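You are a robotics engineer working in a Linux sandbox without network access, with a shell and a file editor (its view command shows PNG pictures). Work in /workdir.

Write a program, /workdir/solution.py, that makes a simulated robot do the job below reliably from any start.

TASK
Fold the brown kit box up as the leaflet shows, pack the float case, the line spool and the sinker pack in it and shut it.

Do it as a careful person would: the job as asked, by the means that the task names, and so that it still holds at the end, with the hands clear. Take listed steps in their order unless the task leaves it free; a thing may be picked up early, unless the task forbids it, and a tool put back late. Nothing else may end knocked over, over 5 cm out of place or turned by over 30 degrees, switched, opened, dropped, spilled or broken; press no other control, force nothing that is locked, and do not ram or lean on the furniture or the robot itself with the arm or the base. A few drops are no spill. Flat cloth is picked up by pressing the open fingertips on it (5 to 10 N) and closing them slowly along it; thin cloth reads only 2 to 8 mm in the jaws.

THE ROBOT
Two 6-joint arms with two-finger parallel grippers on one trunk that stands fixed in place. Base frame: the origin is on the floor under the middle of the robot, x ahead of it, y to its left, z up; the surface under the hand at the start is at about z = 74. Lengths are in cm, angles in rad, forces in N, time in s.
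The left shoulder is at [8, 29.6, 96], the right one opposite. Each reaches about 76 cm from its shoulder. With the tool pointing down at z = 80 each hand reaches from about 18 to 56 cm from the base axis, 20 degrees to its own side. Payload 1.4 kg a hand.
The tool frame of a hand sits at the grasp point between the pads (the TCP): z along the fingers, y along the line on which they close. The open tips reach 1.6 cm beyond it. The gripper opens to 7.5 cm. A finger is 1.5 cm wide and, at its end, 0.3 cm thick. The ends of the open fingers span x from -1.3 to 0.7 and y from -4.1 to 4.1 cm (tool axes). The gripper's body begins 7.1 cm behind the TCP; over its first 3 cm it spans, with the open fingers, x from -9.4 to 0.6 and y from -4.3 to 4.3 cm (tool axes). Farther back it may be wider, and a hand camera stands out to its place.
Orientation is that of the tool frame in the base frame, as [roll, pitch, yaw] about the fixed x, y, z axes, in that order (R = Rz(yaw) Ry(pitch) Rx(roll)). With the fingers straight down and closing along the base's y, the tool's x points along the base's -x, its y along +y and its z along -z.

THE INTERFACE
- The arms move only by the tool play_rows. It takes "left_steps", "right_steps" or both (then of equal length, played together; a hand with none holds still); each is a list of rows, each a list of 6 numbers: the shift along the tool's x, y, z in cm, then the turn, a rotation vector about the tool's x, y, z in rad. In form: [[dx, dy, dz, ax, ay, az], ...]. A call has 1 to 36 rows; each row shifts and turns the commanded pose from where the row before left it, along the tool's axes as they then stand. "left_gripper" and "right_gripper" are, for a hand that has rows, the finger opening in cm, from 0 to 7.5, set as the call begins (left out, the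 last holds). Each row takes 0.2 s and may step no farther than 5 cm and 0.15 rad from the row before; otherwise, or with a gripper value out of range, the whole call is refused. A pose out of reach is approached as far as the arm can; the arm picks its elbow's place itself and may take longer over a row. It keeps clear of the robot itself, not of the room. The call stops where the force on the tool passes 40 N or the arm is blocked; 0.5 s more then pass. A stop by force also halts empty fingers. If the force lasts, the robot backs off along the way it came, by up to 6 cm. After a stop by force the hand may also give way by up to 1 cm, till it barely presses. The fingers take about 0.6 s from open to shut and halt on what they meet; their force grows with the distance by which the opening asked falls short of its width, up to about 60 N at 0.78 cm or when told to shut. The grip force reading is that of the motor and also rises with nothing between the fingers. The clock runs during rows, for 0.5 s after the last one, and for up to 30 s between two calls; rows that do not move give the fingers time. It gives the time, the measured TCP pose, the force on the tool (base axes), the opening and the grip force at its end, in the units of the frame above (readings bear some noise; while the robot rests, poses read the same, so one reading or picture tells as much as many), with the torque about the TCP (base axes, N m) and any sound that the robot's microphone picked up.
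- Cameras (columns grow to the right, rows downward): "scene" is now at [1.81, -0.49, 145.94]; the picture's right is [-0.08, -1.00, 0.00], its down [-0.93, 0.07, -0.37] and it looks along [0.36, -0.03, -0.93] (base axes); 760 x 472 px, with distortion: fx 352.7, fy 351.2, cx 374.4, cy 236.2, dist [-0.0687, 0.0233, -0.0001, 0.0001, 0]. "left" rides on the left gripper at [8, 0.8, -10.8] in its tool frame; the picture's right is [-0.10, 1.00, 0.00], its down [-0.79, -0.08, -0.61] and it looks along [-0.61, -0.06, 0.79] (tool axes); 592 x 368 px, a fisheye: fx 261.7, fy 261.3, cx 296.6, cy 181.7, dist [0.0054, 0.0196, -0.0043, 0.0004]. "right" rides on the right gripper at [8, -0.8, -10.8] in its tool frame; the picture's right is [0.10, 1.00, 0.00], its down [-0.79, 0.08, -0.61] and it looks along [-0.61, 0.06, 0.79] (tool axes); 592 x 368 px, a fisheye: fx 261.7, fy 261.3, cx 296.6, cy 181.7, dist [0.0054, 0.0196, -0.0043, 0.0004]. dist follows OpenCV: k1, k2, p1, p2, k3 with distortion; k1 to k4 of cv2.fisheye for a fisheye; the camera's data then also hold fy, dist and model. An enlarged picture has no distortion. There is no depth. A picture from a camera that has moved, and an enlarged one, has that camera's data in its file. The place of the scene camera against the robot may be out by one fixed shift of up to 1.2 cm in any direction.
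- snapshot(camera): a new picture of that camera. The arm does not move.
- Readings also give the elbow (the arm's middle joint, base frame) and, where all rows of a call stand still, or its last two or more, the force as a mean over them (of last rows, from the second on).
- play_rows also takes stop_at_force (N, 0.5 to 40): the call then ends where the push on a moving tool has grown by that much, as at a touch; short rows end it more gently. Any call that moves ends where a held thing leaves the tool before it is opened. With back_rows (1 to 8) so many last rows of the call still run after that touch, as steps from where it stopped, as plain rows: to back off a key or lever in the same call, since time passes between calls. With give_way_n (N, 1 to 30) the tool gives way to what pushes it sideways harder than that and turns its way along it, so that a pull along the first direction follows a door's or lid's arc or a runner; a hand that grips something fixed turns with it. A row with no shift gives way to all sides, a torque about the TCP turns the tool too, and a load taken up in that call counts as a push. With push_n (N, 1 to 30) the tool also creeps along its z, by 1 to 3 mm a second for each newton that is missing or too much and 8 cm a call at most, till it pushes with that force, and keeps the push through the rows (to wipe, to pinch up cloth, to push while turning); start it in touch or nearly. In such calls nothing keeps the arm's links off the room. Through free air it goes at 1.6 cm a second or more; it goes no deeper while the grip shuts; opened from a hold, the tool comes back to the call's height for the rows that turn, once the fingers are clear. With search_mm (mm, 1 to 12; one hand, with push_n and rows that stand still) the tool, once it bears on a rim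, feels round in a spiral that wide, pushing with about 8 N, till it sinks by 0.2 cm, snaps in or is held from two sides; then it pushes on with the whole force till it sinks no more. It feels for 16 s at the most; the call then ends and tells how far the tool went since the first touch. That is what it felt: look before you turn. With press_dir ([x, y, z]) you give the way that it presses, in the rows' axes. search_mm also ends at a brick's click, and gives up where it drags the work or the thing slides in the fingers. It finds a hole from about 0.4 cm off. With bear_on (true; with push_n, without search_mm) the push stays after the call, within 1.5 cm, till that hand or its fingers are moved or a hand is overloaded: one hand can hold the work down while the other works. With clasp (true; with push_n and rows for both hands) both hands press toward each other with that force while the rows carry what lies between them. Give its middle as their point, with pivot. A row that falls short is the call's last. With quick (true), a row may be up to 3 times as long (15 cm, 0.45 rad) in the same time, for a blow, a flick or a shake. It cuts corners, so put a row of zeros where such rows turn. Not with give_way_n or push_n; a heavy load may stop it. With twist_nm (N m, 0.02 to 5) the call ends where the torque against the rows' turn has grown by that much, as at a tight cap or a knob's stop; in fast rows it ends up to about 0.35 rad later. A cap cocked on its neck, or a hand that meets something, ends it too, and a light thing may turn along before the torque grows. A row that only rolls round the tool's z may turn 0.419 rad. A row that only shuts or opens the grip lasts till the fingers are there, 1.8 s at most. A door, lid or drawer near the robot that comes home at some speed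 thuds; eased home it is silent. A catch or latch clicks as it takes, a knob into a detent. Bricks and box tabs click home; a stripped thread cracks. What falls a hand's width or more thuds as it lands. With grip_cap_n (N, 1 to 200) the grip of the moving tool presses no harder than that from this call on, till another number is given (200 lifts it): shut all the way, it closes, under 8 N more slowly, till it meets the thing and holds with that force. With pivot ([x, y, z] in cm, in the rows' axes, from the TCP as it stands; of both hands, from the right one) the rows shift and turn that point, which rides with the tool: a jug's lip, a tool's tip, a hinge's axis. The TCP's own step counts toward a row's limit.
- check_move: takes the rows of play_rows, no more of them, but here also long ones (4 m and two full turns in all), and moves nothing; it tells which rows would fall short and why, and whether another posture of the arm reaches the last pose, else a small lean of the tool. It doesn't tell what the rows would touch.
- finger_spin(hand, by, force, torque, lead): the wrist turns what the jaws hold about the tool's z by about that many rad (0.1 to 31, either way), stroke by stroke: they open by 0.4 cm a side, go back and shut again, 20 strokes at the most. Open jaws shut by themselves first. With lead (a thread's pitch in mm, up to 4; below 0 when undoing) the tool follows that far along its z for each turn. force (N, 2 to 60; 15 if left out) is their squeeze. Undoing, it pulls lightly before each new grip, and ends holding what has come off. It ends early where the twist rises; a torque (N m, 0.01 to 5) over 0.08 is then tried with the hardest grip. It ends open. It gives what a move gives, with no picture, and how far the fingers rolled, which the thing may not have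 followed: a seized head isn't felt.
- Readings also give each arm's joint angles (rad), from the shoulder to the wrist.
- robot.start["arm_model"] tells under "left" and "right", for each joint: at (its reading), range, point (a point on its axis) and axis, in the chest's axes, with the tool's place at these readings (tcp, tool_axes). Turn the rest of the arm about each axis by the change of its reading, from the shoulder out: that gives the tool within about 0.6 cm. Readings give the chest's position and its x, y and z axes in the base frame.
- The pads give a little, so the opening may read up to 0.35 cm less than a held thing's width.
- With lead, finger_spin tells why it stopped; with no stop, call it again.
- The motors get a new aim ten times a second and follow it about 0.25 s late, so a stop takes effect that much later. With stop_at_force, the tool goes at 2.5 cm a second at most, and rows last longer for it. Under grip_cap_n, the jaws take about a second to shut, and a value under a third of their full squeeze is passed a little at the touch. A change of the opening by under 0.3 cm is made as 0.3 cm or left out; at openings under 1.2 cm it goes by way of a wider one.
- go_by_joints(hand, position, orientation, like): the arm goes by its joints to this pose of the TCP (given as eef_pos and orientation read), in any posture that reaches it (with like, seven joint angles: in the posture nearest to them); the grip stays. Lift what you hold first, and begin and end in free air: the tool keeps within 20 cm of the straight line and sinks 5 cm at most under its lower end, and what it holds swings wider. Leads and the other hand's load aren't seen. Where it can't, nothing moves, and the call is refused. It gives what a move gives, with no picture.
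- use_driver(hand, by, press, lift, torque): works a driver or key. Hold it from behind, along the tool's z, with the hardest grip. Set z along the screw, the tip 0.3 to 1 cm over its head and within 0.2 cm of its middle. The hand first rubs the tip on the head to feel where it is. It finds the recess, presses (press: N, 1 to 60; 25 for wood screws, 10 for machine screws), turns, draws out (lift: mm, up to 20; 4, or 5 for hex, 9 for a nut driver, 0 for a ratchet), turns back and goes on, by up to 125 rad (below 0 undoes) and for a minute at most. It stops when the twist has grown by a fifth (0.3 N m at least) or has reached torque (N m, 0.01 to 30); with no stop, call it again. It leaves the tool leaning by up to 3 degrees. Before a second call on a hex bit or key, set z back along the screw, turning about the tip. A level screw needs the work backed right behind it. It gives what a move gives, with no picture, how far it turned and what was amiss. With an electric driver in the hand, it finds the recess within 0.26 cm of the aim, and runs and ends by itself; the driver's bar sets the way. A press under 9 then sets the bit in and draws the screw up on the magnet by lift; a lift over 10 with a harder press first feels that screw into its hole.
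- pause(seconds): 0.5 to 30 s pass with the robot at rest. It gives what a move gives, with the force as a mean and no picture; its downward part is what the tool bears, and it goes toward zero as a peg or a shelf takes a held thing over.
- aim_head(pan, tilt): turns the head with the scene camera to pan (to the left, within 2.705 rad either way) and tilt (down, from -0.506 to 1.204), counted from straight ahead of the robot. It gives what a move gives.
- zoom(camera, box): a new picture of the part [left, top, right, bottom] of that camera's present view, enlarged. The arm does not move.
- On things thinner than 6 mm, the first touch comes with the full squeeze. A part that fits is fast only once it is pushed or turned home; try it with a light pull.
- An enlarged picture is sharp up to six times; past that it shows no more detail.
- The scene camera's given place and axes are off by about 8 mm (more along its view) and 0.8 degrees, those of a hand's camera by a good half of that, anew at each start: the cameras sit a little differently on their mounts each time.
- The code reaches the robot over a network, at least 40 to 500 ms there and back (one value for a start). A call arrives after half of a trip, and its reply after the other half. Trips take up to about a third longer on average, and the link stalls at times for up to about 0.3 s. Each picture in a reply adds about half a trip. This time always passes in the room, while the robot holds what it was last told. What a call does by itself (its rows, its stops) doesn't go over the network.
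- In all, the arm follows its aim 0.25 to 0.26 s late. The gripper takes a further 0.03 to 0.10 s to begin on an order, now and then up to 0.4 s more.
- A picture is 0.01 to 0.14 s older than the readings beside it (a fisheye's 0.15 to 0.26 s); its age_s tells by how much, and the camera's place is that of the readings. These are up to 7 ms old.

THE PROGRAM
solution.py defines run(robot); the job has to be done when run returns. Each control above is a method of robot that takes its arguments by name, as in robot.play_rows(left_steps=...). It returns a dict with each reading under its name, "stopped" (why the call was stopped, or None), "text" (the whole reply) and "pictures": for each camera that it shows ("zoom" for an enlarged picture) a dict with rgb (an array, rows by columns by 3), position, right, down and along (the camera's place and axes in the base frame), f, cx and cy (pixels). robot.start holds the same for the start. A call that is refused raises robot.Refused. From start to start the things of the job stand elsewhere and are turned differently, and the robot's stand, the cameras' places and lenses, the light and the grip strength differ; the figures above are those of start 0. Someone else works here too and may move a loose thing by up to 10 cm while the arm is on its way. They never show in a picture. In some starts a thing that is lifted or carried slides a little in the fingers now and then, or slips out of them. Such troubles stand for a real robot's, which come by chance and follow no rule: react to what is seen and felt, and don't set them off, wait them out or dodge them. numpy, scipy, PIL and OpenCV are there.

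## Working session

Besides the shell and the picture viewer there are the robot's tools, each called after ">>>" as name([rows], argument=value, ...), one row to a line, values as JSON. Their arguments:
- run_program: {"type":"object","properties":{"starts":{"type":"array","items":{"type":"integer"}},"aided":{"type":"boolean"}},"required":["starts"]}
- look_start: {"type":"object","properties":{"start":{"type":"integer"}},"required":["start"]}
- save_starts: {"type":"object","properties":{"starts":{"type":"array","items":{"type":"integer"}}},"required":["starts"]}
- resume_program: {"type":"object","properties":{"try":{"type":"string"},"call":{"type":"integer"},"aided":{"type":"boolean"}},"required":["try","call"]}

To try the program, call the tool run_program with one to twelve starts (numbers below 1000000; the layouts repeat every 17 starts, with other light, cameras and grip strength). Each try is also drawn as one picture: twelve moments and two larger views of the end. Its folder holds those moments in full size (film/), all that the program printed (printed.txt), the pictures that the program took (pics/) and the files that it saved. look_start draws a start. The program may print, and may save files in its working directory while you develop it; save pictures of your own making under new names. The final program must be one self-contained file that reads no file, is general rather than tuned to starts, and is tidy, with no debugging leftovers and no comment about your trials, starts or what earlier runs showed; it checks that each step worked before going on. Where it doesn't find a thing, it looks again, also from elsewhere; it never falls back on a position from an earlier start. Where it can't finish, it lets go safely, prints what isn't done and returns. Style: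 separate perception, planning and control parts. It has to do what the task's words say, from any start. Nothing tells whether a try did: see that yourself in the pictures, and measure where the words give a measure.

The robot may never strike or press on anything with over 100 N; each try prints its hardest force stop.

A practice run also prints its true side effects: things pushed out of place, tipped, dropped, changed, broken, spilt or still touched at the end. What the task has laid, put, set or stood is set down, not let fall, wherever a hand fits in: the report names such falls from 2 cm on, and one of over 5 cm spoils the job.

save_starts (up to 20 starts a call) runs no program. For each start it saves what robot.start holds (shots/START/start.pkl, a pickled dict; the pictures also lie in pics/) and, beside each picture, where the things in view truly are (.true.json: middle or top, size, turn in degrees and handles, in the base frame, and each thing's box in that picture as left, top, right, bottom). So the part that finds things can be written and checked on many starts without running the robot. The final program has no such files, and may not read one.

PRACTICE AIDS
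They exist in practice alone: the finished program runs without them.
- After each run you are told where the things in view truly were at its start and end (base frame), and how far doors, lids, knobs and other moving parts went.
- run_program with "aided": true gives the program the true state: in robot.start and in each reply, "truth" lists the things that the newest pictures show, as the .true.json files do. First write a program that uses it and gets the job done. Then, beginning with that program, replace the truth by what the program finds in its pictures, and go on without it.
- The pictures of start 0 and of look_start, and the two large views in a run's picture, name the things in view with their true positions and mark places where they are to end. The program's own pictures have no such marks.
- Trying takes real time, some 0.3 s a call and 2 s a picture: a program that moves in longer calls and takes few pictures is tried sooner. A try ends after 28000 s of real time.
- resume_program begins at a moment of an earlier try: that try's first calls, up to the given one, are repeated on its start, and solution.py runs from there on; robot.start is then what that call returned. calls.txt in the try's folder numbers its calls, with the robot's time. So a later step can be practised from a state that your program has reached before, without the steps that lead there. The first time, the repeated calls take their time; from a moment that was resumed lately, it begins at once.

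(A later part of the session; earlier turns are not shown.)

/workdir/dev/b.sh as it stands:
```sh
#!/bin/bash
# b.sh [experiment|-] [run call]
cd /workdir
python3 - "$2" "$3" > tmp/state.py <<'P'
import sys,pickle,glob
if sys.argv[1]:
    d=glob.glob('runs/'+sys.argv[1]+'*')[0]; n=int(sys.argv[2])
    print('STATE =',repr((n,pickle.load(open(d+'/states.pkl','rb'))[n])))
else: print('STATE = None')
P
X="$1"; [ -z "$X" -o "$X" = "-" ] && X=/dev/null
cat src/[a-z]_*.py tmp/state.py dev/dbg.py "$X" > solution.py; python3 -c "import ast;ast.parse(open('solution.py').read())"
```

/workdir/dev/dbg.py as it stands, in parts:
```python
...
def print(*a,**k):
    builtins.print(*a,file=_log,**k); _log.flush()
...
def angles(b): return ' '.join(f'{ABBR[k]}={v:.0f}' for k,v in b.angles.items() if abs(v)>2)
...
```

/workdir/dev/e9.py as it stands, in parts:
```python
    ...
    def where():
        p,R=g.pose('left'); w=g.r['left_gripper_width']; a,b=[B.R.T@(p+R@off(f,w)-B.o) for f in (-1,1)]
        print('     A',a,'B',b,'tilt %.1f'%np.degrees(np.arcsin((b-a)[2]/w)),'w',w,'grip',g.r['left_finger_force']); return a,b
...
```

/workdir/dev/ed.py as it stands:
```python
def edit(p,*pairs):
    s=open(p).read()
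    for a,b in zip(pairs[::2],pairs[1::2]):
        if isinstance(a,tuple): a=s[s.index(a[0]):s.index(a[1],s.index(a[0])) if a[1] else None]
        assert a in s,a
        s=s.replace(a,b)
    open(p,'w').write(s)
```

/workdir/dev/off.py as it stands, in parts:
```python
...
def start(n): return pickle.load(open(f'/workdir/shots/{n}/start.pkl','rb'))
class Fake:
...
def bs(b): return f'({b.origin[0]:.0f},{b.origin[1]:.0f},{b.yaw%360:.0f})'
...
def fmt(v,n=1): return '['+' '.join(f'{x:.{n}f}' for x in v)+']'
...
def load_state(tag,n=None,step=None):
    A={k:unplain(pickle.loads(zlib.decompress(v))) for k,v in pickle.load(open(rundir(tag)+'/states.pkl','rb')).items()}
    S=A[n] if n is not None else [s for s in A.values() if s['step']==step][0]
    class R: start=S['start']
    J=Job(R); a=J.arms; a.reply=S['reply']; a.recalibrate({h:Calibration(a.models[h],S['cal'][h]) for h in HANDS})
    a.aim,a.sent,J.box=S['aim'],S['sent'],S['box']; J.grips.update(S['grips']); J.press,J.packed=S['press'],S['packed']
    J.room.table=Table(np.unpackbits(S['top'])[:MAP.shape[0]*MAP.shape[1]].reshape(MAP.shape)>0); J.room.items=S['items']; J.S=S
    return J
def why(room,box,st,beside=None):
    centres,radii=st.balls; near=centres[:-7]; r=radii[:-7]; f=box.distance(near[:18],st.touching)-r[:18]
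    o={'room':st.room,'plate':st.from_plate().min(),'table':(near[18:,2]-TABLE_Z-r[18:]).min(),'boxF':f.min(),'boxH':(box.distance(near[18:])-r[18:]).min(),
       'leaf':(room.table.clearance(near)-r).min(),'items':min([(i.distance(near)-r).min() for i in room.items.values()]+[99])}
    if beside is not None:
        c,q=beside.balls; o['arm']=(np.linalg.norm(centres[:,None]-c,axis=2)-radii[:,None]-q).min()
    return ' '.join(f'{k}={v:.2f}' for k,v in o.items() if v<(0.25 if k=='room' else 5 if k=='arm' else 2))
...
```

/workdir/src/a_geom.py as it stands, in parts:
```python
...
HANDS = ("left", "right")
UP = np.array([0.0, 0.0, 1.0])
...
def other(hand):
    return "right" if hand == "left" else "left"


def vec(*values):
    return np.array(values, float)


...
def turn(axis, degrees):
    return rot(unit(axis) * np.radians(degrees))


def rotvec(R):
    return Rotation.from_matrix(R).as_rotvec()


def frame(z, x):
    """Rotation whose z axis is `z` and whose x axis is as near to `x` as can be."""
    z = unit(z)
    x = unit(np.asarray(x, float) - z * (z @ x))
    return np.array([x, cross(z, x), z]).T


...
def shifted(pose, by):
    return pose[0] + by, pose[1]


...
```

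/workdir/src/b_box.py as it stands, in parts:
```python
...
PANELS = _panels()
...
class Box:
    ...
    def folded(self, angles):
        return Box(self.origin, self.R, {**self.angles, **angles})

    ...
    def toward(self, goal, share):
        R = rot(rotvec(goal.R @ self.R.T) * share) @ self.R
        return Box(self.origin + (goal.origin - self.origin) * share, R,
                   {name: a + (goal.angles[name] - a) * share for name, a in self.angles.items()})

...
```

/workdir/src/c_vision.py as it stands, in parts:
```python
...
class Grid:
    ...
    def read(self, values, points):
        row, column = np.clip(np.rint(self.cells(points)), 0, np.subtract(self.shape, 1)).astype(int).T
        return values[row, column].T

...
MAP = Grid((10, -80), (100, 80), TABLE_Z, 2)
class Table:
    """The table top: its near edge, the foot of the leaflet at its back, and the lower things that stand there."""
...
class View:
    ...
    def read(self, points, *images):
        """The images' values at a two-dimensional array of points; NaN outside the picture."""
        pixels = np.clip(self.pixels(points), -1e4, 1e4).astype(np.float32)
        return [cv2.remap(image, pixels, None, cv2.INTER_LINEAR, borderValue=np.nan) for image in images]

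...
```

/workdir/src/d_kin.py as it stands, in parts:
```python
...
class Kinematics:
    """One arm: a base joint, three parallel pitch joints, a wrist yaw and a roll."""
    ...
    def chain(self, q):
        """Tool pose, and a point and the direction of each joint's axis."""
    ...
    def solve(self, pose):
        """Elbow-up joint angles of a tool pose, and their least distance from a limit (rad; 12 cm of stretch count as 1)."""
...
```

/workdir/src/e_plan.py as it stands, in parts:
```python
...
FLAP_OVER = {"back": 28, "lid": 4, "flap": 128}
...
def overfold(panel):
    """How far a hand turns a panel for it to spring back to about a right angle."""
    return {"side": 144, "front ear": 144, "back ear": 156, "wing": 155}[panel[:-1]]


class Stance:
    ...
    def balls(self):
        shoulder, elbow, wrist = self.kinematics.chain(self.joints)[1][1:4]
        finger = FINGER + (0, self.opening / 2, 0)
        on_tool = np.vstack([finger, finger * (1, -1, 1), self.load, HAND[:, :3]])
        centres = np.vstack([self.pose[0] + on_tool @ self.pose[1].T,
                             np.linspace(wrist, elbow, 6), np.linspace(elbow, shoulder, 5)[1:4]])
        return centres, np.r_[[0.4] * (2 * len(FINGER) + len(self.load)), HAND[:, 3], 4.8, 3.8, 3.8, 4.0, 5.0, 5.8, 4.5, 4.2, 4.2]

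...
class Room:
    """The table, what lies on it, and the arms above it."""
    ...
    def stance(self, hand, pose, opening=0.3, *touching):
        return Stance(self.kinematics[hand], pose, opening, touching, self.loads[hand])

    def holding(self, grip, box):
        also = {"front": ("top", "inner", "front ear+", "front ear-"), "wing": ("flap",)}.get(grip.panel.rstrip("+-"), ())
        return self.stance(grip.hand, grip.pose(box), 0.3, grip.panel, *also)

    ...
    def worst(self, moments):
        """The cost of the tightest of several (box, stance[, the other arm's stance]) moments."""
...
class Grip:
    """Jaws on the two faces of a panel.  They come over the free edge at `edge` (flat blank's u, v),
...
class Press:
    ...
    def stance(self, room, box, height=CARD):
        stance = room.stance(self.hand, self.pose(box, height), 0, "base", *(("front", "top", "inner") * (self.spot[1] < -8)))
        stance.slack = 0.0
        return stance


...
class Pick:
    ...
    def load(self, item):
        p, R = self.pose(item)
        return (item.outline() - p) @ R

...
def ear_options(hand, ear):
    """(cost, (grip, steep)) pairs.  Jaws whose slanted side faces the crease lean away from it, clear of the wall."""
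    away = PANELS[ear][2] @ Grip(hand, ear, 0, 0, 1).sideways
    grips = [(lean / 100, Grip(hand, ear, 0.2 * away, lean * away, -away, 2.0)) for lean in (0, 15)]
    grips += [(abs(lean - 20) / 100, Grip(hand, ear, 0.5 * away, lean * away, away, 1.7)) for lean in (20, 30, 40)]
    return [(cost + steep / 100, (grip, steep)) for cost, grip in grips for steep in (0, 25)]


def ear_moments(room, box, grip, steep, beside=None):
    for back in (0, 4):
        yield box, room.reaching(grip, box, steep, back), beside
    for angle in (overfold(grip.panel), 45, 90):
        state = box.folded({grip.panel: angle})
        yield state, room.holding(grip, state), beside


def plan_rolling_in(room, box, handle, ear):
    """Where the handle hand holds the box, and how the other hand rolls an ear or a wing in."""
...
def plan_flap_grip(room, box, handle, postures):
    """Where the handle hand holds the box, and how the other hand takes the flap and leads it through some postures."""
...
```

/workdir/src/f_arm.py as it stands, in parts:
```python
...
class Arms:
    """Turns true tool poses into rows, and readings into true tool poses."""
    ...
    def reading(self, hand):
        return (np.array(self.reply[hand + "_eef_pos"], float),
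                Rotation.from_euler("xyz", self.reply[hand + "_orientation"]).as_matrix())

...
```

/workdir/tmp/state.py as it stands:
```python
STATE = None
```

```bash
cd /workdir; export OMP_NUM_THREADS=1; cat > dev/t43.py <<'E'
exec(open('/workdir/dev/off.py').read())
for tag in ('064_start0','064_start1'):
  for step,wing in ((12,'wing+'),(13,'wing-')):
    J=load_state(tag,step=step); h=list(J.grips.values())[0]
    print(tag,wing, end=' | ')
    for along,depth,over in ((0.2,2,155),(1,1.6,155),(1,1.6,158),(1,1.6,162),(1,1.6,166)):
        def eo(hand,ear):
            away = PANELS[ear][2] @ Grip(hand, ear, 0, 0, 1).sideways
            return [(steep/100,(Grip(hand, ear, along * away, 0, -away, depth),steep)) for steep in (0,25)]
        old=ear_options; ear_options=eo; oo=overfold; overfold=lambda p:over
        try:
            p,g,s=plan_rolling_in(J.room,J.box,h,wing); hold=J.room.holding(h,p)
            st=p.folded({wing:over})
            print(over,bs(p),s,'%.2f'%J.room.worst(ear_moments(J.room,p,g,s,hold)),why(J.room,st,J.room.holding(g,st),hold),end='; ')
        except Trouble as e: print(over,'no',end='; ')
        ear_options=old; overfold=oo
    print()
E
python3 dev/t43.py
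```

```text
064_start0 wing+ | 155 (42,3,165) 25 1.14 boxF=0.01 boxH=0.73; 155 (42,3,165) 25 0.60 boxF=0.35 boxH=1.13; 158 (42,3,165) 25 0.59 boxF=0.18 boxH=1.14; 162 (42,3,165) 25 0.82 boxF=-0.05 boxH=1.13; 166 (42,3,165) 25 1.17 boxF=-0.29 boxH=1.13; 
064_start0 wing- | 155 (39,3,150) 0 1.19 boxF=0.01 boxH=0.71; 155 (39,3,150) 0 0.62 boxF=0.35 boxH=1.12; 158 (39,3,150) 0 0.62 boxF=0.18 boxH=1.11; 162 (39,3,150) 0 0.82 room=0.19 boxF=-0.05 boxH=1.10; 166 (39,3,150) 0 1.17 room=0.11 boxF=-0.29 boxH=1.11; 
064_start1 wing+ | 155 (42,-0,165) 25 1.18 boxF=0.01 boxH=0.71; 155 (42,-0,165) 25 0.69 boxF=0.35 boxH=1.09; 158 (42,-0,165) 25 0.69 boxF=0.18 boxH=1.11; 162 (42,-0,165) 25 0.82 boxF=-0.05 boxH=1.09; 166 (42,-0,165) 25 1.17 boxF=-0.29 boxH=1.10; 
064_start1 wing- | 155 (39,-0,150) 0 1.25 room=0.23 boxF=0.01 boxH=0.67; 155 (39,-0,150) 0 0.70 boxF=0.35 boxH=1.04; 158 (39,-0,150) 0 0.77 room=0.20 boxF=0.18 boxH=0.98; 162 (39,-0,150) 0 0.82 room=0.12 boxF=-0.05 boxH=1.01; 166 (39,3,150) 0 1.17 room=0.19 boxF=-0.29 boxH=1.03; 
```

```bash
cd /workdir; cat > /tmp/e.py <<'E'
exec(open('dev/ed.py').read())
edit('src/e_plan.py','"wing": 155}','"wing": 162}',
'''    """(cost, (grip, steep)) pairs.  Jaws whose slanted side faces the crease lean away from it, clear of the wall."""
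    away = PANELS[ear][2] @ Grip(hand, ear, 0, 0, 1).sideways
    grips = [(lean / 100, Grip(hand, ear, 0.2 * away, lean * away, -away, 2.0)) for lean in (0, 15)]
    grips += [(abs(lean - 20) / 100, Grip(hand, ear, 0.5 * away, lean * away, away, 1.7)) for lean in (20, 30, 40)]
''','''    """(cost, (grip, steep)) pairs.  Jaws whose slanted side faces the crease lean away from it, clear of the wall.

    A wing is pinched near its corner, to leave room for the finger between it and the lid."""
    away = PANELS[ear][2] @ Grip(hand, ear, 0, 0, 1).sideways
    if ear.startswith("wing"):
        grips = [(0, Grip(hand, ear, away, 0, -away, 1.6))]
    else:
        grips = [(lean / 100, Grip(hand, ear, 0.2 * away, lean * away, -away, 2.0)) for lean in (0, 15)]
        grips += [(abs(lean - 20) / 100, Grip(hand, ear, 0.5 * away, lean * away, away, 1.7)) for lean in (20, 30, 40)]
''')
E
python3 /tmp/e.py; awk '/== 14/{f=1} /== 15/{f=0} f' runs/064_start1/log.txt | grep -v " look" | cut -c1-200 | head -16; sed -n '/^def plan_flap_grip/,/^def in_box/p' src/e_plan.py; grep "== 12" runs/064_start1/log.txt | cut -c1-50; grep -m3 -A1 "would meet" runs/064_start1/printed.txt runs/064_start1/log.txt | cut -c1-300
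```

```text
== 14 fold the flap #330 593s (39.3,-0.1,150) F=90 T=80 I=100 B=29 L=19 fl=3 s+=91 w+=86 fe+=90 be+=92 s-=89 w-=85 fe-=90 be-=92 B[39.2 -0.3]151/2
  #331 596s r4[-8.6 20.8 22.5] F[1 0 -0] w4.0/0  B[39.2 -0.3]150/2
  #332 599s l10[0.4 -8.0 2.2] F[0 0 0] w0.8/56 B=31 L=17 B[38.9 -3.2]195/1
  #333 602s r13[1.0 25.9 19.2] F[-1 1 -0] w4.0/0 B=30 L=19
  #337 604s r5[0.1 23.7 15.7] F[1 1 -0] w4.0/0 
  #338 606s r4[0.1 23.7 15.6] F[-0 -0 -1] w0.2/56 fl=5
  #339 607s r1[0.1 23.7 15.5] F[-0 -0 0] w0.2/56 
  #340 612s l22[0.5 -8.0 2.2] F[0 -1 0] w0.8/56 r22[0.0 22.5 13.4] F[-1 -0 -1] w0.2/56 B=22 L=21 fl=103 B[38.9 -3.4]196/1
!! 340 right hand out of reach, approached as far as the arm can: row 20 (row 20: the arm would meet the other arm; s [1 -1 -0] [-1 -0 1]
trouble: right hand out of reach
  #341 612s r1[0.0 22.6 13.4] F[-0 -1 -1] w4.0/0 B=22 fl=77 B[38.9 -3.3]196
  #342 613s r3[0.0 22.6 13.4] F[0 -1 -0] w4.0/0 
!! 342 right hand out of reach, approached as far as the arm can: row 1 (row 1: the arm would meet the other arm; sho [-0 -1 0] [0 -0 0]
  #343 614s l1[0.2 -6.4 2.3] F[0 -0 -0] w4.5/0 L=19 fl=61 B[38.3 -1.8]196
  #344 615s l3[0.2 -6.4 2.3] F[0 -1 1] w4.5/0 
!! 344 left hand out of reach, approached as far as the arm can: row 1 (row 1: the arm would meet the other arm; shor [0 -1 -1] [-0 -1 1]
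def plan_flap_grip(room, box, handle, postures):
    """Where the handle hand holds the box, and how the other hand takes the flap and leads it through some postures."""
    found = {}

    def moments(place, grip, steep, holding):
        for posture in postures:
            yield place.folded(posture), room.holding(grip, place.folded(posture)), holding
        for back in (4, 0):
            yield place, room.reaching(grip, place, steep, back), holding

    def rate(place):
        holding = room.holding(handle, place)
        strain = room.worst([(place, holding)])
        if strain < IMPOSSIBLE:
            options = handle_options(other(handle.hand), (0, 20) if box.angles["back"] + box.angles["lid"] > 40 else (25, 35))
            cost, found[place] = cheapest(options, lambda option: room.worst(moments(place, *option, holding)))
            return strain + cost
        return IMPOSSIBLE

    place = cheapest(places(room, box, middle(room, box), (-6, -3, 0, 3, 6, 9), (0, -15, 15, -30, 30)), rate, "take the flap")[1]
    return (place, *found[place])


def rate_shutting(room, box):
    one, pusher = cheapest(Fork.options(lid_hand(box), box), lambda fork: room.worst(Shutting.pusher_moments(room, box, fork)))
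    two, tucker = cheapest(Fork.options(other(lid_hand(box)), box), lambda fork: room.worst(Shutting.tucker_moments(room, box, fork)))
    return one + two, pusher, tucker


def plan_shutting(room, box):
    return Shutting(*feasible(rate_shutting(room, box), "shut the lid"))


def in_box(name, slot, box, turned):
== 12 fold wing+ #297 521s (39.2,-0.4,165) F=90 T=
runs/064_start1/log.txt:!! 340 right hand out of reach, approached as far as the arm can: row 20 (row 20: the arm would meet the other arm; s [1 -1 -0] [-1 -0 1]
runs/064_start1/log.txt-trouble: right hand out of reach
--
runs/064_start1/log.txt:!! 342 right hand out of reach, approached as far as the arm can: row 1 (row 1: the arm would meet the other arm; sho [-0 -1 0] [0 -0 0]
runs/064_start1/log.txt-  #343 614s l1[0.2 -6.4 2.3] F[0 -0 -0] w4.5/0 L=19 fl=61 B[38.3 -1.8]196
--
runs/064_start1/log.txt:!! 344 left hand out of reach, approached as far as the arm can: row 1 (row 1: the arm would meet the other arm; shor [0 -1 -1] [-0 -1 1]
runs/064_start1/log.txt-  #345 616s l15[0.2 -6.4 2.3] F[1 1 -0] w4.5/0 
```

```bash
cd /workdir; export OMP_NUM_THREADS=1; awk '/== 14/{f=1} /== 15/{f=0} f' runs/064_start1/log.txt | grep -E "l22|l2[0-9]\[.*r2|^!!|trouble" | cut -c1-170 | sed -n 5,20p; cat > dev/t44.py <<'E'
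exec(open('/workdir/dev/off.py').read())
for tag in ('064_start1','064_start0','064_start14'):
    J=load_state(tag,step=14); h=list(J.grips.values())[0]
    lid={n:J.box.angles[n] for n in ('back','lid')}
    p,g,s=plan_flap_grip(J.room,J.box,h,(FLAP_OVER,{**lid,'flap':72})); hold=J.room.holding(h,p); print(tag,bs(p),g,s,h)
    for sh in (0.5,0.6,0.7,0.8,0.9,1):
        st=p.folded({**lid,'flap':72}).toward(p.folded(FLAP_OVER),sh); a=J.room.holding(g,st)
        c,r=a.balls; c2,r2=hold.balls; D=np.linalg.norm(c[:,None]-c2,axis=2)-r[:,None]-r2; i,j=np.unravel_index(D.argmin(),D.shape)
        print('  fl %.0f'%st.angles['flap'],'%.2f'%D.min(),i-len(c),j-len(c2),'arm-only %.2f'%D[-11:,-11:].min(),np.array(np.unravel_index(D[-11:,-11:].argmin(),(11,11)))-11)
E
python3 dev/t44.py
```

```text
!! 344 left hand out of reach, approached as far as the arm can: row 1 (row 1: the arm would meet the other arm; shor [0 -1 -1] [-0 -1 1]
!! 345 left hand out of reach, approached as far as the arm can: row 1 (row 1: the arm would meet the other arm; shor [1 1 0] [1 -0 1]
!! 346 right hand out of reach, approached as far as the arm can: row 1 (row 1: the arm would meet the other arm; sho [1 1 -1] [0 -0 0]
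!! 369 right hand out of reach, approached as far as the arm can: row 14 (row 14: the arm would meet the other arm; s [-2 0 1] [-1 -1 1]
trouble: right hand out of reach
!! 371 right hand out of reach, approached as far as the arm can: row 1 (row 1: the arm would meet the other arm; sho [0 -1 0] [-1 -1 2]
!! 373 left hand out of reach, approached as far as the arm can: row 1 (row 1: the arm would meet the other arm; shor [0 -1 0] [-0 -0 0]
!! 374 left hand out of reach, approached as far as the arm can: row 1 (row 1: the arm would meet the other arm; shor [1 -0 -1] [-0 -1 1]
!! 375 right hand out of reach, approached as far as the arm can: row 1 (row 1: the arm would meet the other arm; sho [-0 -1 0] [-0 -1 -0]
trouble: no way to take the flap
064_start1 (39,-3,195) right flap along 0 lean 15 facing 1 0 left front along 0 lean 0 facing -1.0
  fl 100 7.87 -10 -9 arm-only 7.87 [-10  -9]
  fl 106 7.37 -9 -9 arm-only 7.37 [-9 -9]
  fl 111 6.51 -9 -9 arm-only 6.51 [-9 -9]
  fl 117 5.82 -9 -9 arm-only 5.82 [-9 -9]
  fl 122 5.33 -9 -9 arm-only 5.33 [-9 -9]
  fl 128 5.09 -9 -9 arm-only 5.09 [-9 -9]
064_start0 (39,3,180) right flap along 0 lean 30 facing 1 0 left front along 0 lean 0 facing -1.0
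  fl 100 9.62 -9 -9 arm-only 9.62 [-9 -9]
  fl 106 8.39 -9 -9 arm-only 8.39 [-9 -9]
  fl 111 7.24 -9 -9 arm-only 7.24 [-9 -9]
  fl 117 6.24 -9 -9 arm-only 6.24 [-9 -9]
  fl 122 5.43 -9 -9 arm-only 5.43 [-9 -9]
  fl 128 4.91 -9 -9 arm-only 4.91 [-9 -9]
064_start14 (39,0,180) right flap along 0 lean 30 facing 1 0 left front along 0 lean 0 facing -1.0
  fl 100 10.10 -9 -9 arm-only 10.10 [-9 -9]
  fl 106 8.74 -9 -9 arm-only 8.74 [-9 -9]
  fl 111 7.47 -9 -9 arm-only 7.47 [-9 -9]
  fl 117 6.33 -9 -9 arm-only 6.33 [-9 -9]
  fl 122 5.41 -9 -9 arm-only 5.41 [-9 -9]
  fl 128 4.81 -9 -9 arm-only 4.81 [-9 -9]
```

```bash
cd /workdir; sed -n 120,170p dev/dbg.py; cat src/d_kin.py | sed -n 1,75p
```

```text
def attempt(J,step,**k):
    i=J.todo.index(step); save_state(J,i); t0=time.process_time()
    print(f'== {i} {J.names[i]} #{J.arms.robot.n} {J.arms.robot.clock:.0f}s',bs(J.box),*([truth.text(True)] if J.arms.robot.aided else [angles(J.box)]))
    if i>=STOP_AT: raise SystemError('stop')
    return _attempt(J,step,**k)
_Job=Job; STOP_AT=99
class Job(_Job):
    def __init__(J,robot):
        global JOB
        super().__init__(robot); JOB=J
        if S0: restore(J,S0); J.eyes.view('scene')
    def steps(J):
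        s=super().steps(); J.names,J.todo=[a for a,_ in s],[b for _,b in s]
        return s[S0['step']:] if S0 else s
    def let_go(J):
        if not (sys.exc_info()[0] is SystemError): super().let_go()
_run=run
def run(robot):
    try: _run(Spy(robot))
    except Exception:
        import traceback; print(*[l.strip()[:110] for l in traceback.format_exc().split('\n')[-40:] if l.startswith('  File') or not l.startswith(' ')][-7:],sep='\n')
    print('END',JOB.arms.robot.n,f'{JOB.arms.robot.clock:.0f}s cpu {time.process_time():.0f}',truth.text(True))

# ======================================================================================
# Planning: kinematics
# ======================================================================================

class Kinematics:
    """One arm: a base joint, three parallel pitch joints, a wrist yaw and a roll."""

    JOINTS = [0, 1, 3, 4, 5, 6]
    STIFFNESS = vec(80, 80, 80, 10, 10, 10) * 100     # N cm / rad

    def __init__(self, start, hand):
        model, chest = start["arm_model"][hand], np.array(start["chest axes"]).T
        origin = np.array(start["chest position"])
        self.limits, self.mount = np.array(model["range"])[self.JOINTS], (np.zeros(3), np.eye(3))
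        self.points = np.array(model["point"])[self.JOINTS] @ chest.T + origin
        self.axes = np.array([unit(chest @ a) for a in np.array(model["axis"])[self.JOINTS]])
        self.tool = (chest @ model["tcp"] + origin,
                     Rotation.from_matrix(chest @ np.array(model["tool_axes"]).T).as_matrix())
        self.tool, self.points, self.axes = self.chain(-np.array(model["at"])[self.JOINTS])
        self.wrist = self.points[4] + self.axes[4] * (self.axes[4] @ (self.points[5] - self.points[4]))
        ahead = unit(cross(self.axes[1], UP))
        self.plane = np.column_stack([ahead, cross(UP, ahead), UP])
        self.in_plane = [complex(*((p - self.points[0]) @ self.plane)[[2, 0]]) for p in (*self.points[1:4], self.wrist)]

    def chain(self, q):
        """Tool pose, and a point and the direction of each joint's axis."""
        (t, R), points, axes = self.mount, np.zeros((6, 3)), np.zeros((6, 3))
        for i in range(6):
            points[i], axes[i] = R @ self.points[i] + t, R @ self.axes[i]
            step = rot(axes[i] * q[i])
            R, t = step @ R, step @ (t - points[i]) + points[i]
        return (R @ self.tool[0] + t, R @ self.tool[1]), points, axes

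    @property
    def drift(self):
        """How far the arm's foot stands from where the robot takes it to be."""
        return self.mount[0] + self.mount[1] @ self.points[0] - self.points[0]

    def pose(self, q):
        return self.chain(q)[0]

    def solve(self, pose):
        """Elbow-up joint angles of a tool pose, and their least distance from a limit (rad; 12 cm of stretch count as 1)."""
        D = self.mount[1].T @ pose[1] @ self.tool[1].T
        wrist = (pose[0] - self.mount[0]) @ self.mount[1] + D @ (self.wrist - self.tool[0]) - self.points[0]
        F = self.plane
        x, y, z = wrist @ F
        heading = np.arctan2(y, x)
        M = rot(-UP * heading) @ F.T @ D @ F
        s = np.sign(self.axes[4] @ F[:, 0])
        yaw = np.arccos(np.clip(M[1, 1], -1, 1))
        pitch, roll = np.arctan2(s * M[0, 1], s * M[2, 1]), np.arctan2(s * M[1, 0], -s * M[1, 2])
        shoulder, elbow, joint, centre = self.in_plane
        upper, fore = elbow - shoulder, joint - elbow
        span = complex(z, np.hypot(x, y)) - (centre - joint) * np.exp(1j * pitch) - shoulder
        cosine = (abs(span) ** 2 - abs(upper) ** 2 - abs(fore) ** 2) / (2 * abs(upper) * abs(fore))
        bend = np.arccos(np.clip(cosine, -1, 1))
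        q2 = bend - np.angle(fore / upper)
        q1 = np.angle(span / (upper + fore * np.exp(1j * q2)))
        q = vec(heading * np.sign(self.axes[0] @ UP), q1, q2, pitch - q1 - q2, yaw, roll)
        q = (q + np.pi) % (2 * np.pi) - np.pi
        room = min((q - self.limits[:, 0]).min(), (self.limits[:, 1] - q).min())
        return q, min(room, (abs(upper) + abs(fore) - 0.3 - abs(span)) / 12)

    def pushing(self, pose, force, at=None):
        """The aim under which the soft arm stands at `pose` and exerts `force` at `at`."""
        q, _ = self.solve(pose)
        before, points, axes = self.chain(q)
        at = pose[0] + 1.6 * pose[1][:, 2] if at is None else at
        return carried(pose, before, self.pose(q + np.cross(axes, at - points) @ force / self.STIFFNESS))


class Calibration:
    """An arm's errors: the zeros of its joints, the shift and turn of its camera, and the shift and tilt of its mount.
```

```bash
cd /workdir; cat > dev/x14.py <<'E'
def run(robot):
    A=Arms(robot); rng=np.random.default_rng(1); out=[]; K=A.models
    def row(a,b): return [*map(float,a[1].T@(b[0]-a[0])),*map(float,rotvec(a[1].T@b[1]))]
    def rand(hand,near=None):
        while True:
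            p=vec(rng.uniform(30,52),rng.uniform(-12,12),rng.uniform(77,95)) if near is None else near+rng.normal(0,3,3)
            z=turn(vec(*rng.normal(size=2),0),rng.uniform(0,80))@-UP
            pose=(p,frame(z,rng.normal(size=3)))
            if K[hand].solve(pose)[1]>0.1: return pose
    while len(out)<260:
        m=HANDS[len(out)%2]; f=other(m); a=rand(f); b=rand(m,a[0]); s=vec(0,1 if m=='left' else -1,0)
        path=[shifted(b,s*d) for d in np.linspace(34,0,35)]
        path=list(itertools.takewhile(lambda p:True,path))
        if min(K[m].solve(p)[1] for p in path)<0.05: continue
        rm=[row(A.reading(m),path[0])]+[row(p,q) for p,q in zip(path,path[1:])]
        rf=[row(A.reading(f),a)]+[[0.0]*6]*34
        try: r=robot.check_move(**{m+'_steps':rm,f+'_steps':rf})
        except robot.Refused as e: print('refused',str(e)[:100]); continue
        out.append((m,a,path,r['text']))
        if len(out)<4: print(r['text'][:600])
    pickle.dump((out,{k:v for k,v in robot.start.items() if k not in ('pictures','truth')}),open('meet.pkl','wb'))
E
dev/b.sh dev/x14.py
```

```text
(no output)
```

>>> run_program(starts=[1], aided=true)

```text
start 1: the program ran to its end; ended at 36 s after 260 calls; force stops 0; side effects: none; picture: runs/065_start1/film.png
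truly, at the start (base frame, cm): brown kit box middle [51.3, 1.3, 74.1], turned 150.0 degrees; float case middle [47.9, 36.2, 74.9], turned -22.0 degrees; brown kit box inside top [51.3, 1.2, 74.3], turned 150.0 degrees; line spool middle [61.2, 34.4, 74.8], turned -76.0 degrees; sinker pack middle [52.6, -32.9, 74.9], turned -75.0 degrees; brown kit box lid flap middle [36.0, -25.2, 74.1], turned to 0.0 degrees (shut 90.0, open 0.0); yellow core pin middle [51.0, -70.9, 75.5], turned -90.0 degrees; brown kit box left lid wing middle [49.5, -22.2, 74.1], turned to 0.0 degrees (shut 90.0, open 0.0); blue core pin middle [51.0, -75.3, 75.5], turned -90.0 degrees; brown kit box lid middle [40.9, -16.8, 74.1], turned to -0.0 degrees (shut 90.0, open 0.0); red core pin middle [51.0, -79.7, 75.4], turned -90.0 degrees; pin board middle [55.7, -75.3, 75.0], turned -90.0 degrees; brown kit box right lid wing middle [31.9, -12.0, 74.1], turned to 0.0 degrees (shut 90.0, open 0.0); brown kit box left back ear middle [55.7, -13.5, 74.1], turned to 0.0 degrees (shut 90.0, open 0.0)
truly, at the end (base frame, cm): brown kit box middle [51.3, 1.3, 74.1], turned 150.0 degrees; float case middle [47.9, 36.2, 74.9], turned -22.0 degrees; brown kit box inside top [51.3, 1.2, 74.3], turned 150.0 degrees; line spool middle [61.2, 34.4, 74.8], turned -76.0 degrees; sinker pack middle [52.6, -32.9, 74.9], turned -75.0 degrees; brown kit box lid flap middle [36.0, -25.2, 74.1], turned to 0.0 degrees (shut 90.0, open 0.0); yellow core pin middle [51.0, -70.9, 75.5], turned -90.0 degrees; brown kit box left lid wing middle [49.5, -22.2, 74.1], turned to 0.0 degrees (shut 90.0, open 0.0); blue core pin middle [51.0, -75.3, 75.5], turned -90.0 degrees; brown kit box lid middle [40.9, -16.8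, 74.1], turned to -0.0 degrees (shut 90.0, open 0.0); red core pin middle [51.0, -79.7, 75.4], turned -90.0 degrees; pin board middle [55.7, -75.3, 75.0], turned -90.0 degrees; brown kit box right lid wing middle [31.9, -12.0, 74.1], turned to 0.0 degrees (shut 90.0, open 0.0); brown kit box left back ear middle [55.7, -13.5, 74.1], turned to 0.0 degrees (shut 90.0, open 0.0)
truly, parts that move: brown kit box lid flap turns from 90 (shut) to 0 (open) degrees: 0 at the start, 0 to 0 on the way, 0 at the end; brown kit box left lid wing turns from 90 (shut) to 0 (open) degrees: 0 at the start, 0 to 0 on the way, 0 at the end; brown kit box lid turns from 90 (shut) to 0 (open) degrees: -0 at the start, -0 to -0 on the way, -0 at the end; brown kit box right lid wing turns from 90 (shut) to 0 (open) degrees: 0 at the start, 0 to 0 on the way, 0 at the end; brown kit box left back ear turns from 90 (shut) to 0 (open) degrees: 0 at the start, 0 to 0 on the way, 0 at the end
```

```bash
cd /workdir; export OMP_NUM_THREADS=1; cut -c1-330 runs/065_start1/log.txt | head -12; cat > dev/t45.py <<'E'
exec(open('/workdir/dev/off.py').read())
out,st=pickle.load(open('runs/065_start1/meet.pkl','rb'))
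K={h:Kinematics(st,h) for h in HANDS}; room=Room(K,Table(np.ones(MAP.shape,bool)))
import collections
D=[]
for m,a,path,t in out:
    l=[x for x in t.split('\n') if 'other arm' in x]
    r=re.search(r'row (\d+)[^;]*other arm',l[0]) if l else None
    if not r: continue
    i=int(r[1])-1
    if i<1: continue
    D.append((m,a,path[i-1],path[i]))
print(len(D)); pickle.dump(D,open('tmp/meet.pkl','wb'))
g=[]
for m,a,p0,p1 in D:
    c,r=room.stance(m,p1).balls; c2,r2=room.stance(other(m),a).balls
    X=np.linalg.norm(c[:,None]-c2,axis=2)-r[:,None]-r2; i,j=np.unravel_index(X.argmin(),X.shape); g.append((X.min(),i-len(c),j-len(c2)))
g=np.array(g); print(np.percentile(g[:,0],[0,5,25,50,75,90,95,100])); print(g[np.argsort(-g[:,0])[:25]].T)
E
python3 dev/t45.py
```

```text
left hand would fall short: row 30, 31, 32, 33, 34, 35 (row 30: the arm would meet the other arm; short by 0.4 cm and 0.0 rad; another posture of the arm reaches the last pose)
every row is in reach
every row is in reach
162
[-4.19 -2.32 -1.09 -0.14  1.9   4.12  5.34  8.08]
[[  8.08   7.93   7.48   7.27   6.66   6.35   6.18   6.14   5.36   4.99   4.94   4.67   4.55   4.48   4.47   4.42   4.13   4.04   3.82   3.77   3.72   3.65   3.6    3.58   3.53]
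 [-47.   -38.   -28.   -10.   -10.   -38.   -25.   -34.   -34.   -10.   -34.   -51.   -36.   -10.   -14.   -22.   -20.   -33.   -14.   -10.   -14.   -27.    -9.   -10.   -10.  ]
 [-33.   -10.   -10.   -32.   -38.   -10.    -9.   -10.   -10.   -38.   -10.   -34.   -10.   -20.   -10.   -33.   -10.   -36.   -27.   -10.   -35.   -38.    -9.   -10.   -38.  ]]
```

```bash
cd /workdir; export OMP_NUM_THREADS=1; cat > dev/t46.py <<'E'
exec(open('/workdir/dev/off.py').read())
out,st=pickle.load(open('runs/065_start1/meet.pkl','rb')); D=pickle.load(open('tmp/meet.pkl','rb'))
K={h:Kinematics(st,h) for h in HANDS}
def pts(h,p):
    q=K[h].solve(p)[0]; t,P,_=K[h].chain(q); return P,t
P,t=pts('left',D[0][1]); print((P-t[0])@t[1])
def cloud(h,p,x):
    P,t=pts(h,p); T=lambda *v:t[0]+t[1]@vec(*v)
    segs=[(P[1],P[2]),(P[2],P[3]),(P[3],P[4]),(P[4],P[5]),(P[5],T(-4.4,0,-8)),(T(-4.4,0,-8),T(0,0,0)),(T(8,0,-10.8),T(8,0,-10.8))]
    return np.array([np.linspace(a,b,12) for a,b in segs])
M=[]
for m,a,p0,p1 in D:
    A=cloud(m,shifted(p0,(p1[0]-p0[0])/2),0); B=cloud(other(m),a,0)
    M.append(np.linalg.norm(A[:,None,:,None]-B[None,:,None,:],axis=4).min((2,3)))
M=np.array(M)
def f(r): return (M-r[:,None]-r[None]).min((1,2))
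best=None
for k in range(30):
    s=least_squares(f,np.random.default_rng(k).uniform(2,7,7),loss='soft_l1')
    if best is None or s.cost<best.cost: best=s
print(best.x,np.percentile(f(best.x),[0,5,25,50,75,95,100]))
r=best.x; X=M-r[:,None]-r[None]; e=f(r)
for i in np.argsort(-e)[:12]: print('%.1f'%e[i],np.unravel_index(X[i].argmin(),(7,7)),end=' ')
E
python3 dev/t46.py | sed 's/np.int64//g'
```

```text
[[ 22.47  36.79 -34.11]
 [ 19.52  34.28 -36.5 ]
 [  1.5   16.05 -42.86]
 [ -5.68   1.11 -23.84]
 [ -7.01  -2.98 -16.63]
 [ -4.4   -0.   -13.11]]
[ 4.07  2.93  5.06  4.22  3.73 -1.93  0.1 ] [-4.43 -2.19 -0.92 -0.12  1.18  4.14  5.68]
5.7 ((4), (2)) 5.4 ((4), (2)) 5.2 ((4), (2)) 5.1 ((4), (2)) 4.5 ((2), (4)) 4.4 ((4), (2)) 4.3 ((4), (2)) 4.1 ((2), (4)) 4.1 ((4), (2)) 4.1 ((4), (2)) 3.4 ((4), (2)) 3.3 ((6), (2)) 
```

```bash
cd /workdir; export OMP_NUM_THREADS=1; cat > dev/t46.py <<'E'
exec(open('/workdir/dev/off.py').read())
out,st=pickle.load(open('runs/065_start1/meet.pkl','rb')); D=pickle.load(open('tmp/meet.pkl','rb'))
K={h:Kinematics(st,h) for h in HANDS}
def frames(h,p):
    k=K[h]; q=k.solve(p)[0]; t,P,A=k.chain(q)
    F=[(P[1],frame(P[2]-P[1],A[1])),(P[2],frame(P[3]-P[2],A[2])),(P[3],frame(A[4],A[3])),(P[4],frame(A[5],A[4])),t]
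    return F,P
S=[(frames(m,shifted(p0,(p1[0]-p0[0])/2))[0],frames(other(m),a)[0]) for m,a,p0,p1 in D]
O=np.array([[[f[0] for f in F] for F in s] for s in S]); R=np.array([[[f[1] for f in F] for F in s] for s in S])
F,P=frames('left',D[0][1]); 
for i in range(4): print(i,(P[i+2]-F[i][0])@F[i][1])
print((F[4][0]-F[3][0])@F[3][1])
def gaps(links,x):
    x=x.reshape(-1,4); C=O[:,:,links]+np.einsum('nsbij,bj->nsbi',R[:,:,links],x[:,:3])
    return (np.linalg.norm(C[:,0,:,None]-C[:,1,None],axis=3)-x[:,3,None]-x[:,3]).min((1,2))
rng=np.random.default_rng(0)
links=[1,1,2,3,4,4]; x=np.array([[0,0,10,4],[0,0,22,4],[0,0,0,4],[0,0,0,4],[-4.4,0,-12,4],[0,0,-2,2]],float).ravel()
for it in range(9):
    best=None
    for k in range(14 if it else 1):
        L=links+[int(rng.choice([1,2,3,4,4]))]*(it>0); x0=np.r_[x,(np.r_[rng.normal(0,5,3)+(0,0,{1:20,4:-10}.get(L[-1],0)),2.5] if it else [])]
        s=least_squares(lambda y:np.r_[gaps(L,y),0.05*(y-x0)],x0,loss='soft_l1',max_nfev=40)
        if best is None or s.cost<best[0]: best=(s.cost,L,s.x)
    _,links,x=best; print(len(links),'%.1f'%best[0],np.percentile(gaps(links,x),[0,5,25,50,75,95,100]))
    if it in (4,8):
        for l,b in sorted(zip(links,map(tuple,x.reshape(-1,4)))): print(l,fmt(b),end=' ')
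        print()
E
time python3 dev/t46.py
```

```text
0 [ 0.  -0.  26.4]
1 [ 0.    0.   25.23]
2 [-0.   -7.4   3.95]
3 [-3.96  0.   -3.53]
[ -6.86  -3.3  -16.63]
6 112.3 [-3.81 -2.19 -0.69 -0.09  0.96  2.69  8.19]
7 65.0 [-3.63 -1.88 -0.64  0.03  0.63  1.75  3.26]
8 53.5 [-3.2  -1.77 -0.56  0.    0.51  1.54  2.54]
9 46.4 [-2.49 -1.68 -0.48 -0.02  0.46  1.56  2.47]
10 38.0 [-2.51 -1.37 -0.36 -0.01  0.37  1.59  2.34]
1 [-0.7 1.1 10.9 2.4] 1 [-0.5 -2.4 23.5 3.5] 2 [2.2 3.0 2.4 4.6] 3 [-6.4 -8.7 3.2 -0.7] 3 [-0.8 -6.1 -10.3 0.4] 3 [-0.8 0.3 0.1 4.7] 4 [-11.4 16.5 -5.5 2.4] 4 [-7.5 -3.5 -5.9 2.0] 4 [0.3 -0.8 -5.3 1.8] 4 [7.7 -5.9 -3.4 2.2] 
11 33.4 [-2.31 -1.28 -0.34  0.01  0.29  1.28  2.43]
12 29.6 [-2.21 -1.18 -0.36  0.03  0.34  1.19  2.29]
13 26.7 [-2.08 -1.08 -0.34 -0.01  0.36  1.1   2.27]
14 23.4 [-1.26 -0.92 -0.38  0.    0.37  1.11  2.71]
1 [-2.0 -3.4 24.5 3.6] 1 [-0.5 0.8 10.5 3.0] 1 [6.2 -3.0 27.0 1.5] 2 [2.4 3.6 5.7 2.2] 3 [-2.8 5.6 2.2 0.4] 3 [-2.3 -11.3 3.6 -2.1] 3 [-1.2 -0.1 -0.4 4.2] 3 [1.6 -10.5 -7.3 -0.9] 4 [-11.6 15.8 -5.6 2.2] 4 [-8.5 -4.4 -6.0 1.7] 4 [-2.8 -8.0 -2.9 -0.4] 4 [-0.3 -1.2 -6.5 2.1] 4 [6.8 0.2 -11.1 0.5] 4 [7.9 -6.5 -4.2 1.8] 
real	2m34.626s
user	2m17.336s
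sys	0m9.012s
```

```bash
cd /workdir; export OMP_NUM_THREADS=1; cat > dev/t47.py <<'E'
exec(open('/workdir/dev/off.py').read())
out,st=pickle.load(open('runs/065_start1/meet.pkl','rb')); D=pickle.load(open('tmp/meet.pkl','rb'))
K={h:Kinematics(st,h) for h in HANDS}; room=Room(K,Table(np.ones(MAP.shape,bool)))
def frames(s):
    t,P,A=s.kinematics.chain(s.joints)
    return [(P[1],frame(P[2]-P[1],A[1])),(P[2],frame(P[3]-P[2],A[2])),(P[3],frame(A[4],A[3])),(P[4],frame(A[5],A[4])),t]
pairs=[(room.stance(m,shifted(p0,(p1[0]-p0[0])/2),7.5),room.stance(other(m),a,7.5)) for m,a,p0,p1 in D]
extra=[]
for tag,shs in (('064_start1',(0.7,0.8,0.9)),('064_start0',(1,)),('064_start14',(1,))):
    J=load_state(tag,step=14); h=list(J.grips.values())[0]; lid={n:J.box.angles[n] for n in ('back','lid')}
    p,g,s=plan_flap_grip(J.room,J.box,h,(FLAP_OVER,{**lid,'flap':72})); hold=J.room.holding(h,p)
    for sh in shs: extra.append((J.room.holding(g,p.folded({**lid,'flap':72}).toward(p.folded(FLAP_OVER),sh)),hold))
allp=pairs+extra; N=len(pairs)
O=np.array([[[f[0] for f in frames(s)] for s in p] for p in allp]); R=np.array([[[f[1] for f in frames(s)] for s in p] for p in allp])
C0=np.array([[s.balls[0] for s in p] for p in allp]); r0=pairs[0][0].balls[1]
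G0=(np.linalg.norm(C0[:,0,:,None]-C0[:,1,None],axis=3)-r0[:,None]-r0).min((1,2))
pickle.dump((O,R,C0,r0,N),open('tmp/fit.pkl','wb'))
def gaps(links,x):
    x=x.reshape(-1,4); C=O[:,:,links]+np.einsum('nsbij,bj->nsbi',R[:,:,links],x[:,:3]); r=x[:,3]
    Ca=np.concatenate([C0,C],2); ra=np.r_[r0,r]
    g=[(np.linalg.norm(C[:,k,:,None]-Ca[:,1-k,None],axis=3)-r[:,None]-ra).min((1,2)) for k in (0,1)]
    return np.minimum(G0,np.minimum(*g))
def res(L,y): 
    g=gaps(L,y)[:N]; return np.where(g>0,g,0.4*g)
rng=np.random.default_rng(0); links=[]; x=np.zeros(0)
for it in range(3):
    best=None
    for k in range(25):
        L=links+[int(rng.choice([1,2,3,4]))]; x0=np.r_[x,rng.normal(0,4,3)+(0,0,{1:22,4:-10}.get(L[-1],0)),4]
        s=least_squares(lambda y:np.r_[res(L,y),0.05*(y-x0)],x0,max_nfev=30)
        if best is None or s.cost<best[0]: best=(s.cost,L,s.x)
    _,links,x=best; g=gaps(links,x); print('%.1f'%best[0],np.percentile(g[:N],[0,5,25,50,75,95,100]),g[N:],links,x)
E
time python3 dev/t47.py
```

```text
60.8 [-4.1  -3.01 -1.79 -1.13 -0.31  1.45  3.43] [ 0.98  0.27 -0.07  2.81  2.75] [3] [-0.12  0.23 -0.3   5.39]
32.7 [-3.85 -2.32 -1.57 -0.95 -0.32  0.97  2.05] [ 0.86 -0.26 -0.77  2.22  2.25] [3, 2] [ 4.3  -0.45 -0.92  3.03  0.47  7.61 -8.21  3.06]
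27.1 [-3.85 -2.31 -1.36 -0.88 -0.35  0.55  2.19] [1.83 0.79 0.24 1.62 1.29] [3, 2, 3] [  4.2   -0.15  -0.89   3.11  -0.39   7.36  -7.34   3.47  -0.71  -6.81 -10.12   0.95]
real	0m26.268s
user	0m25.938s
sys	0m0.088s
```

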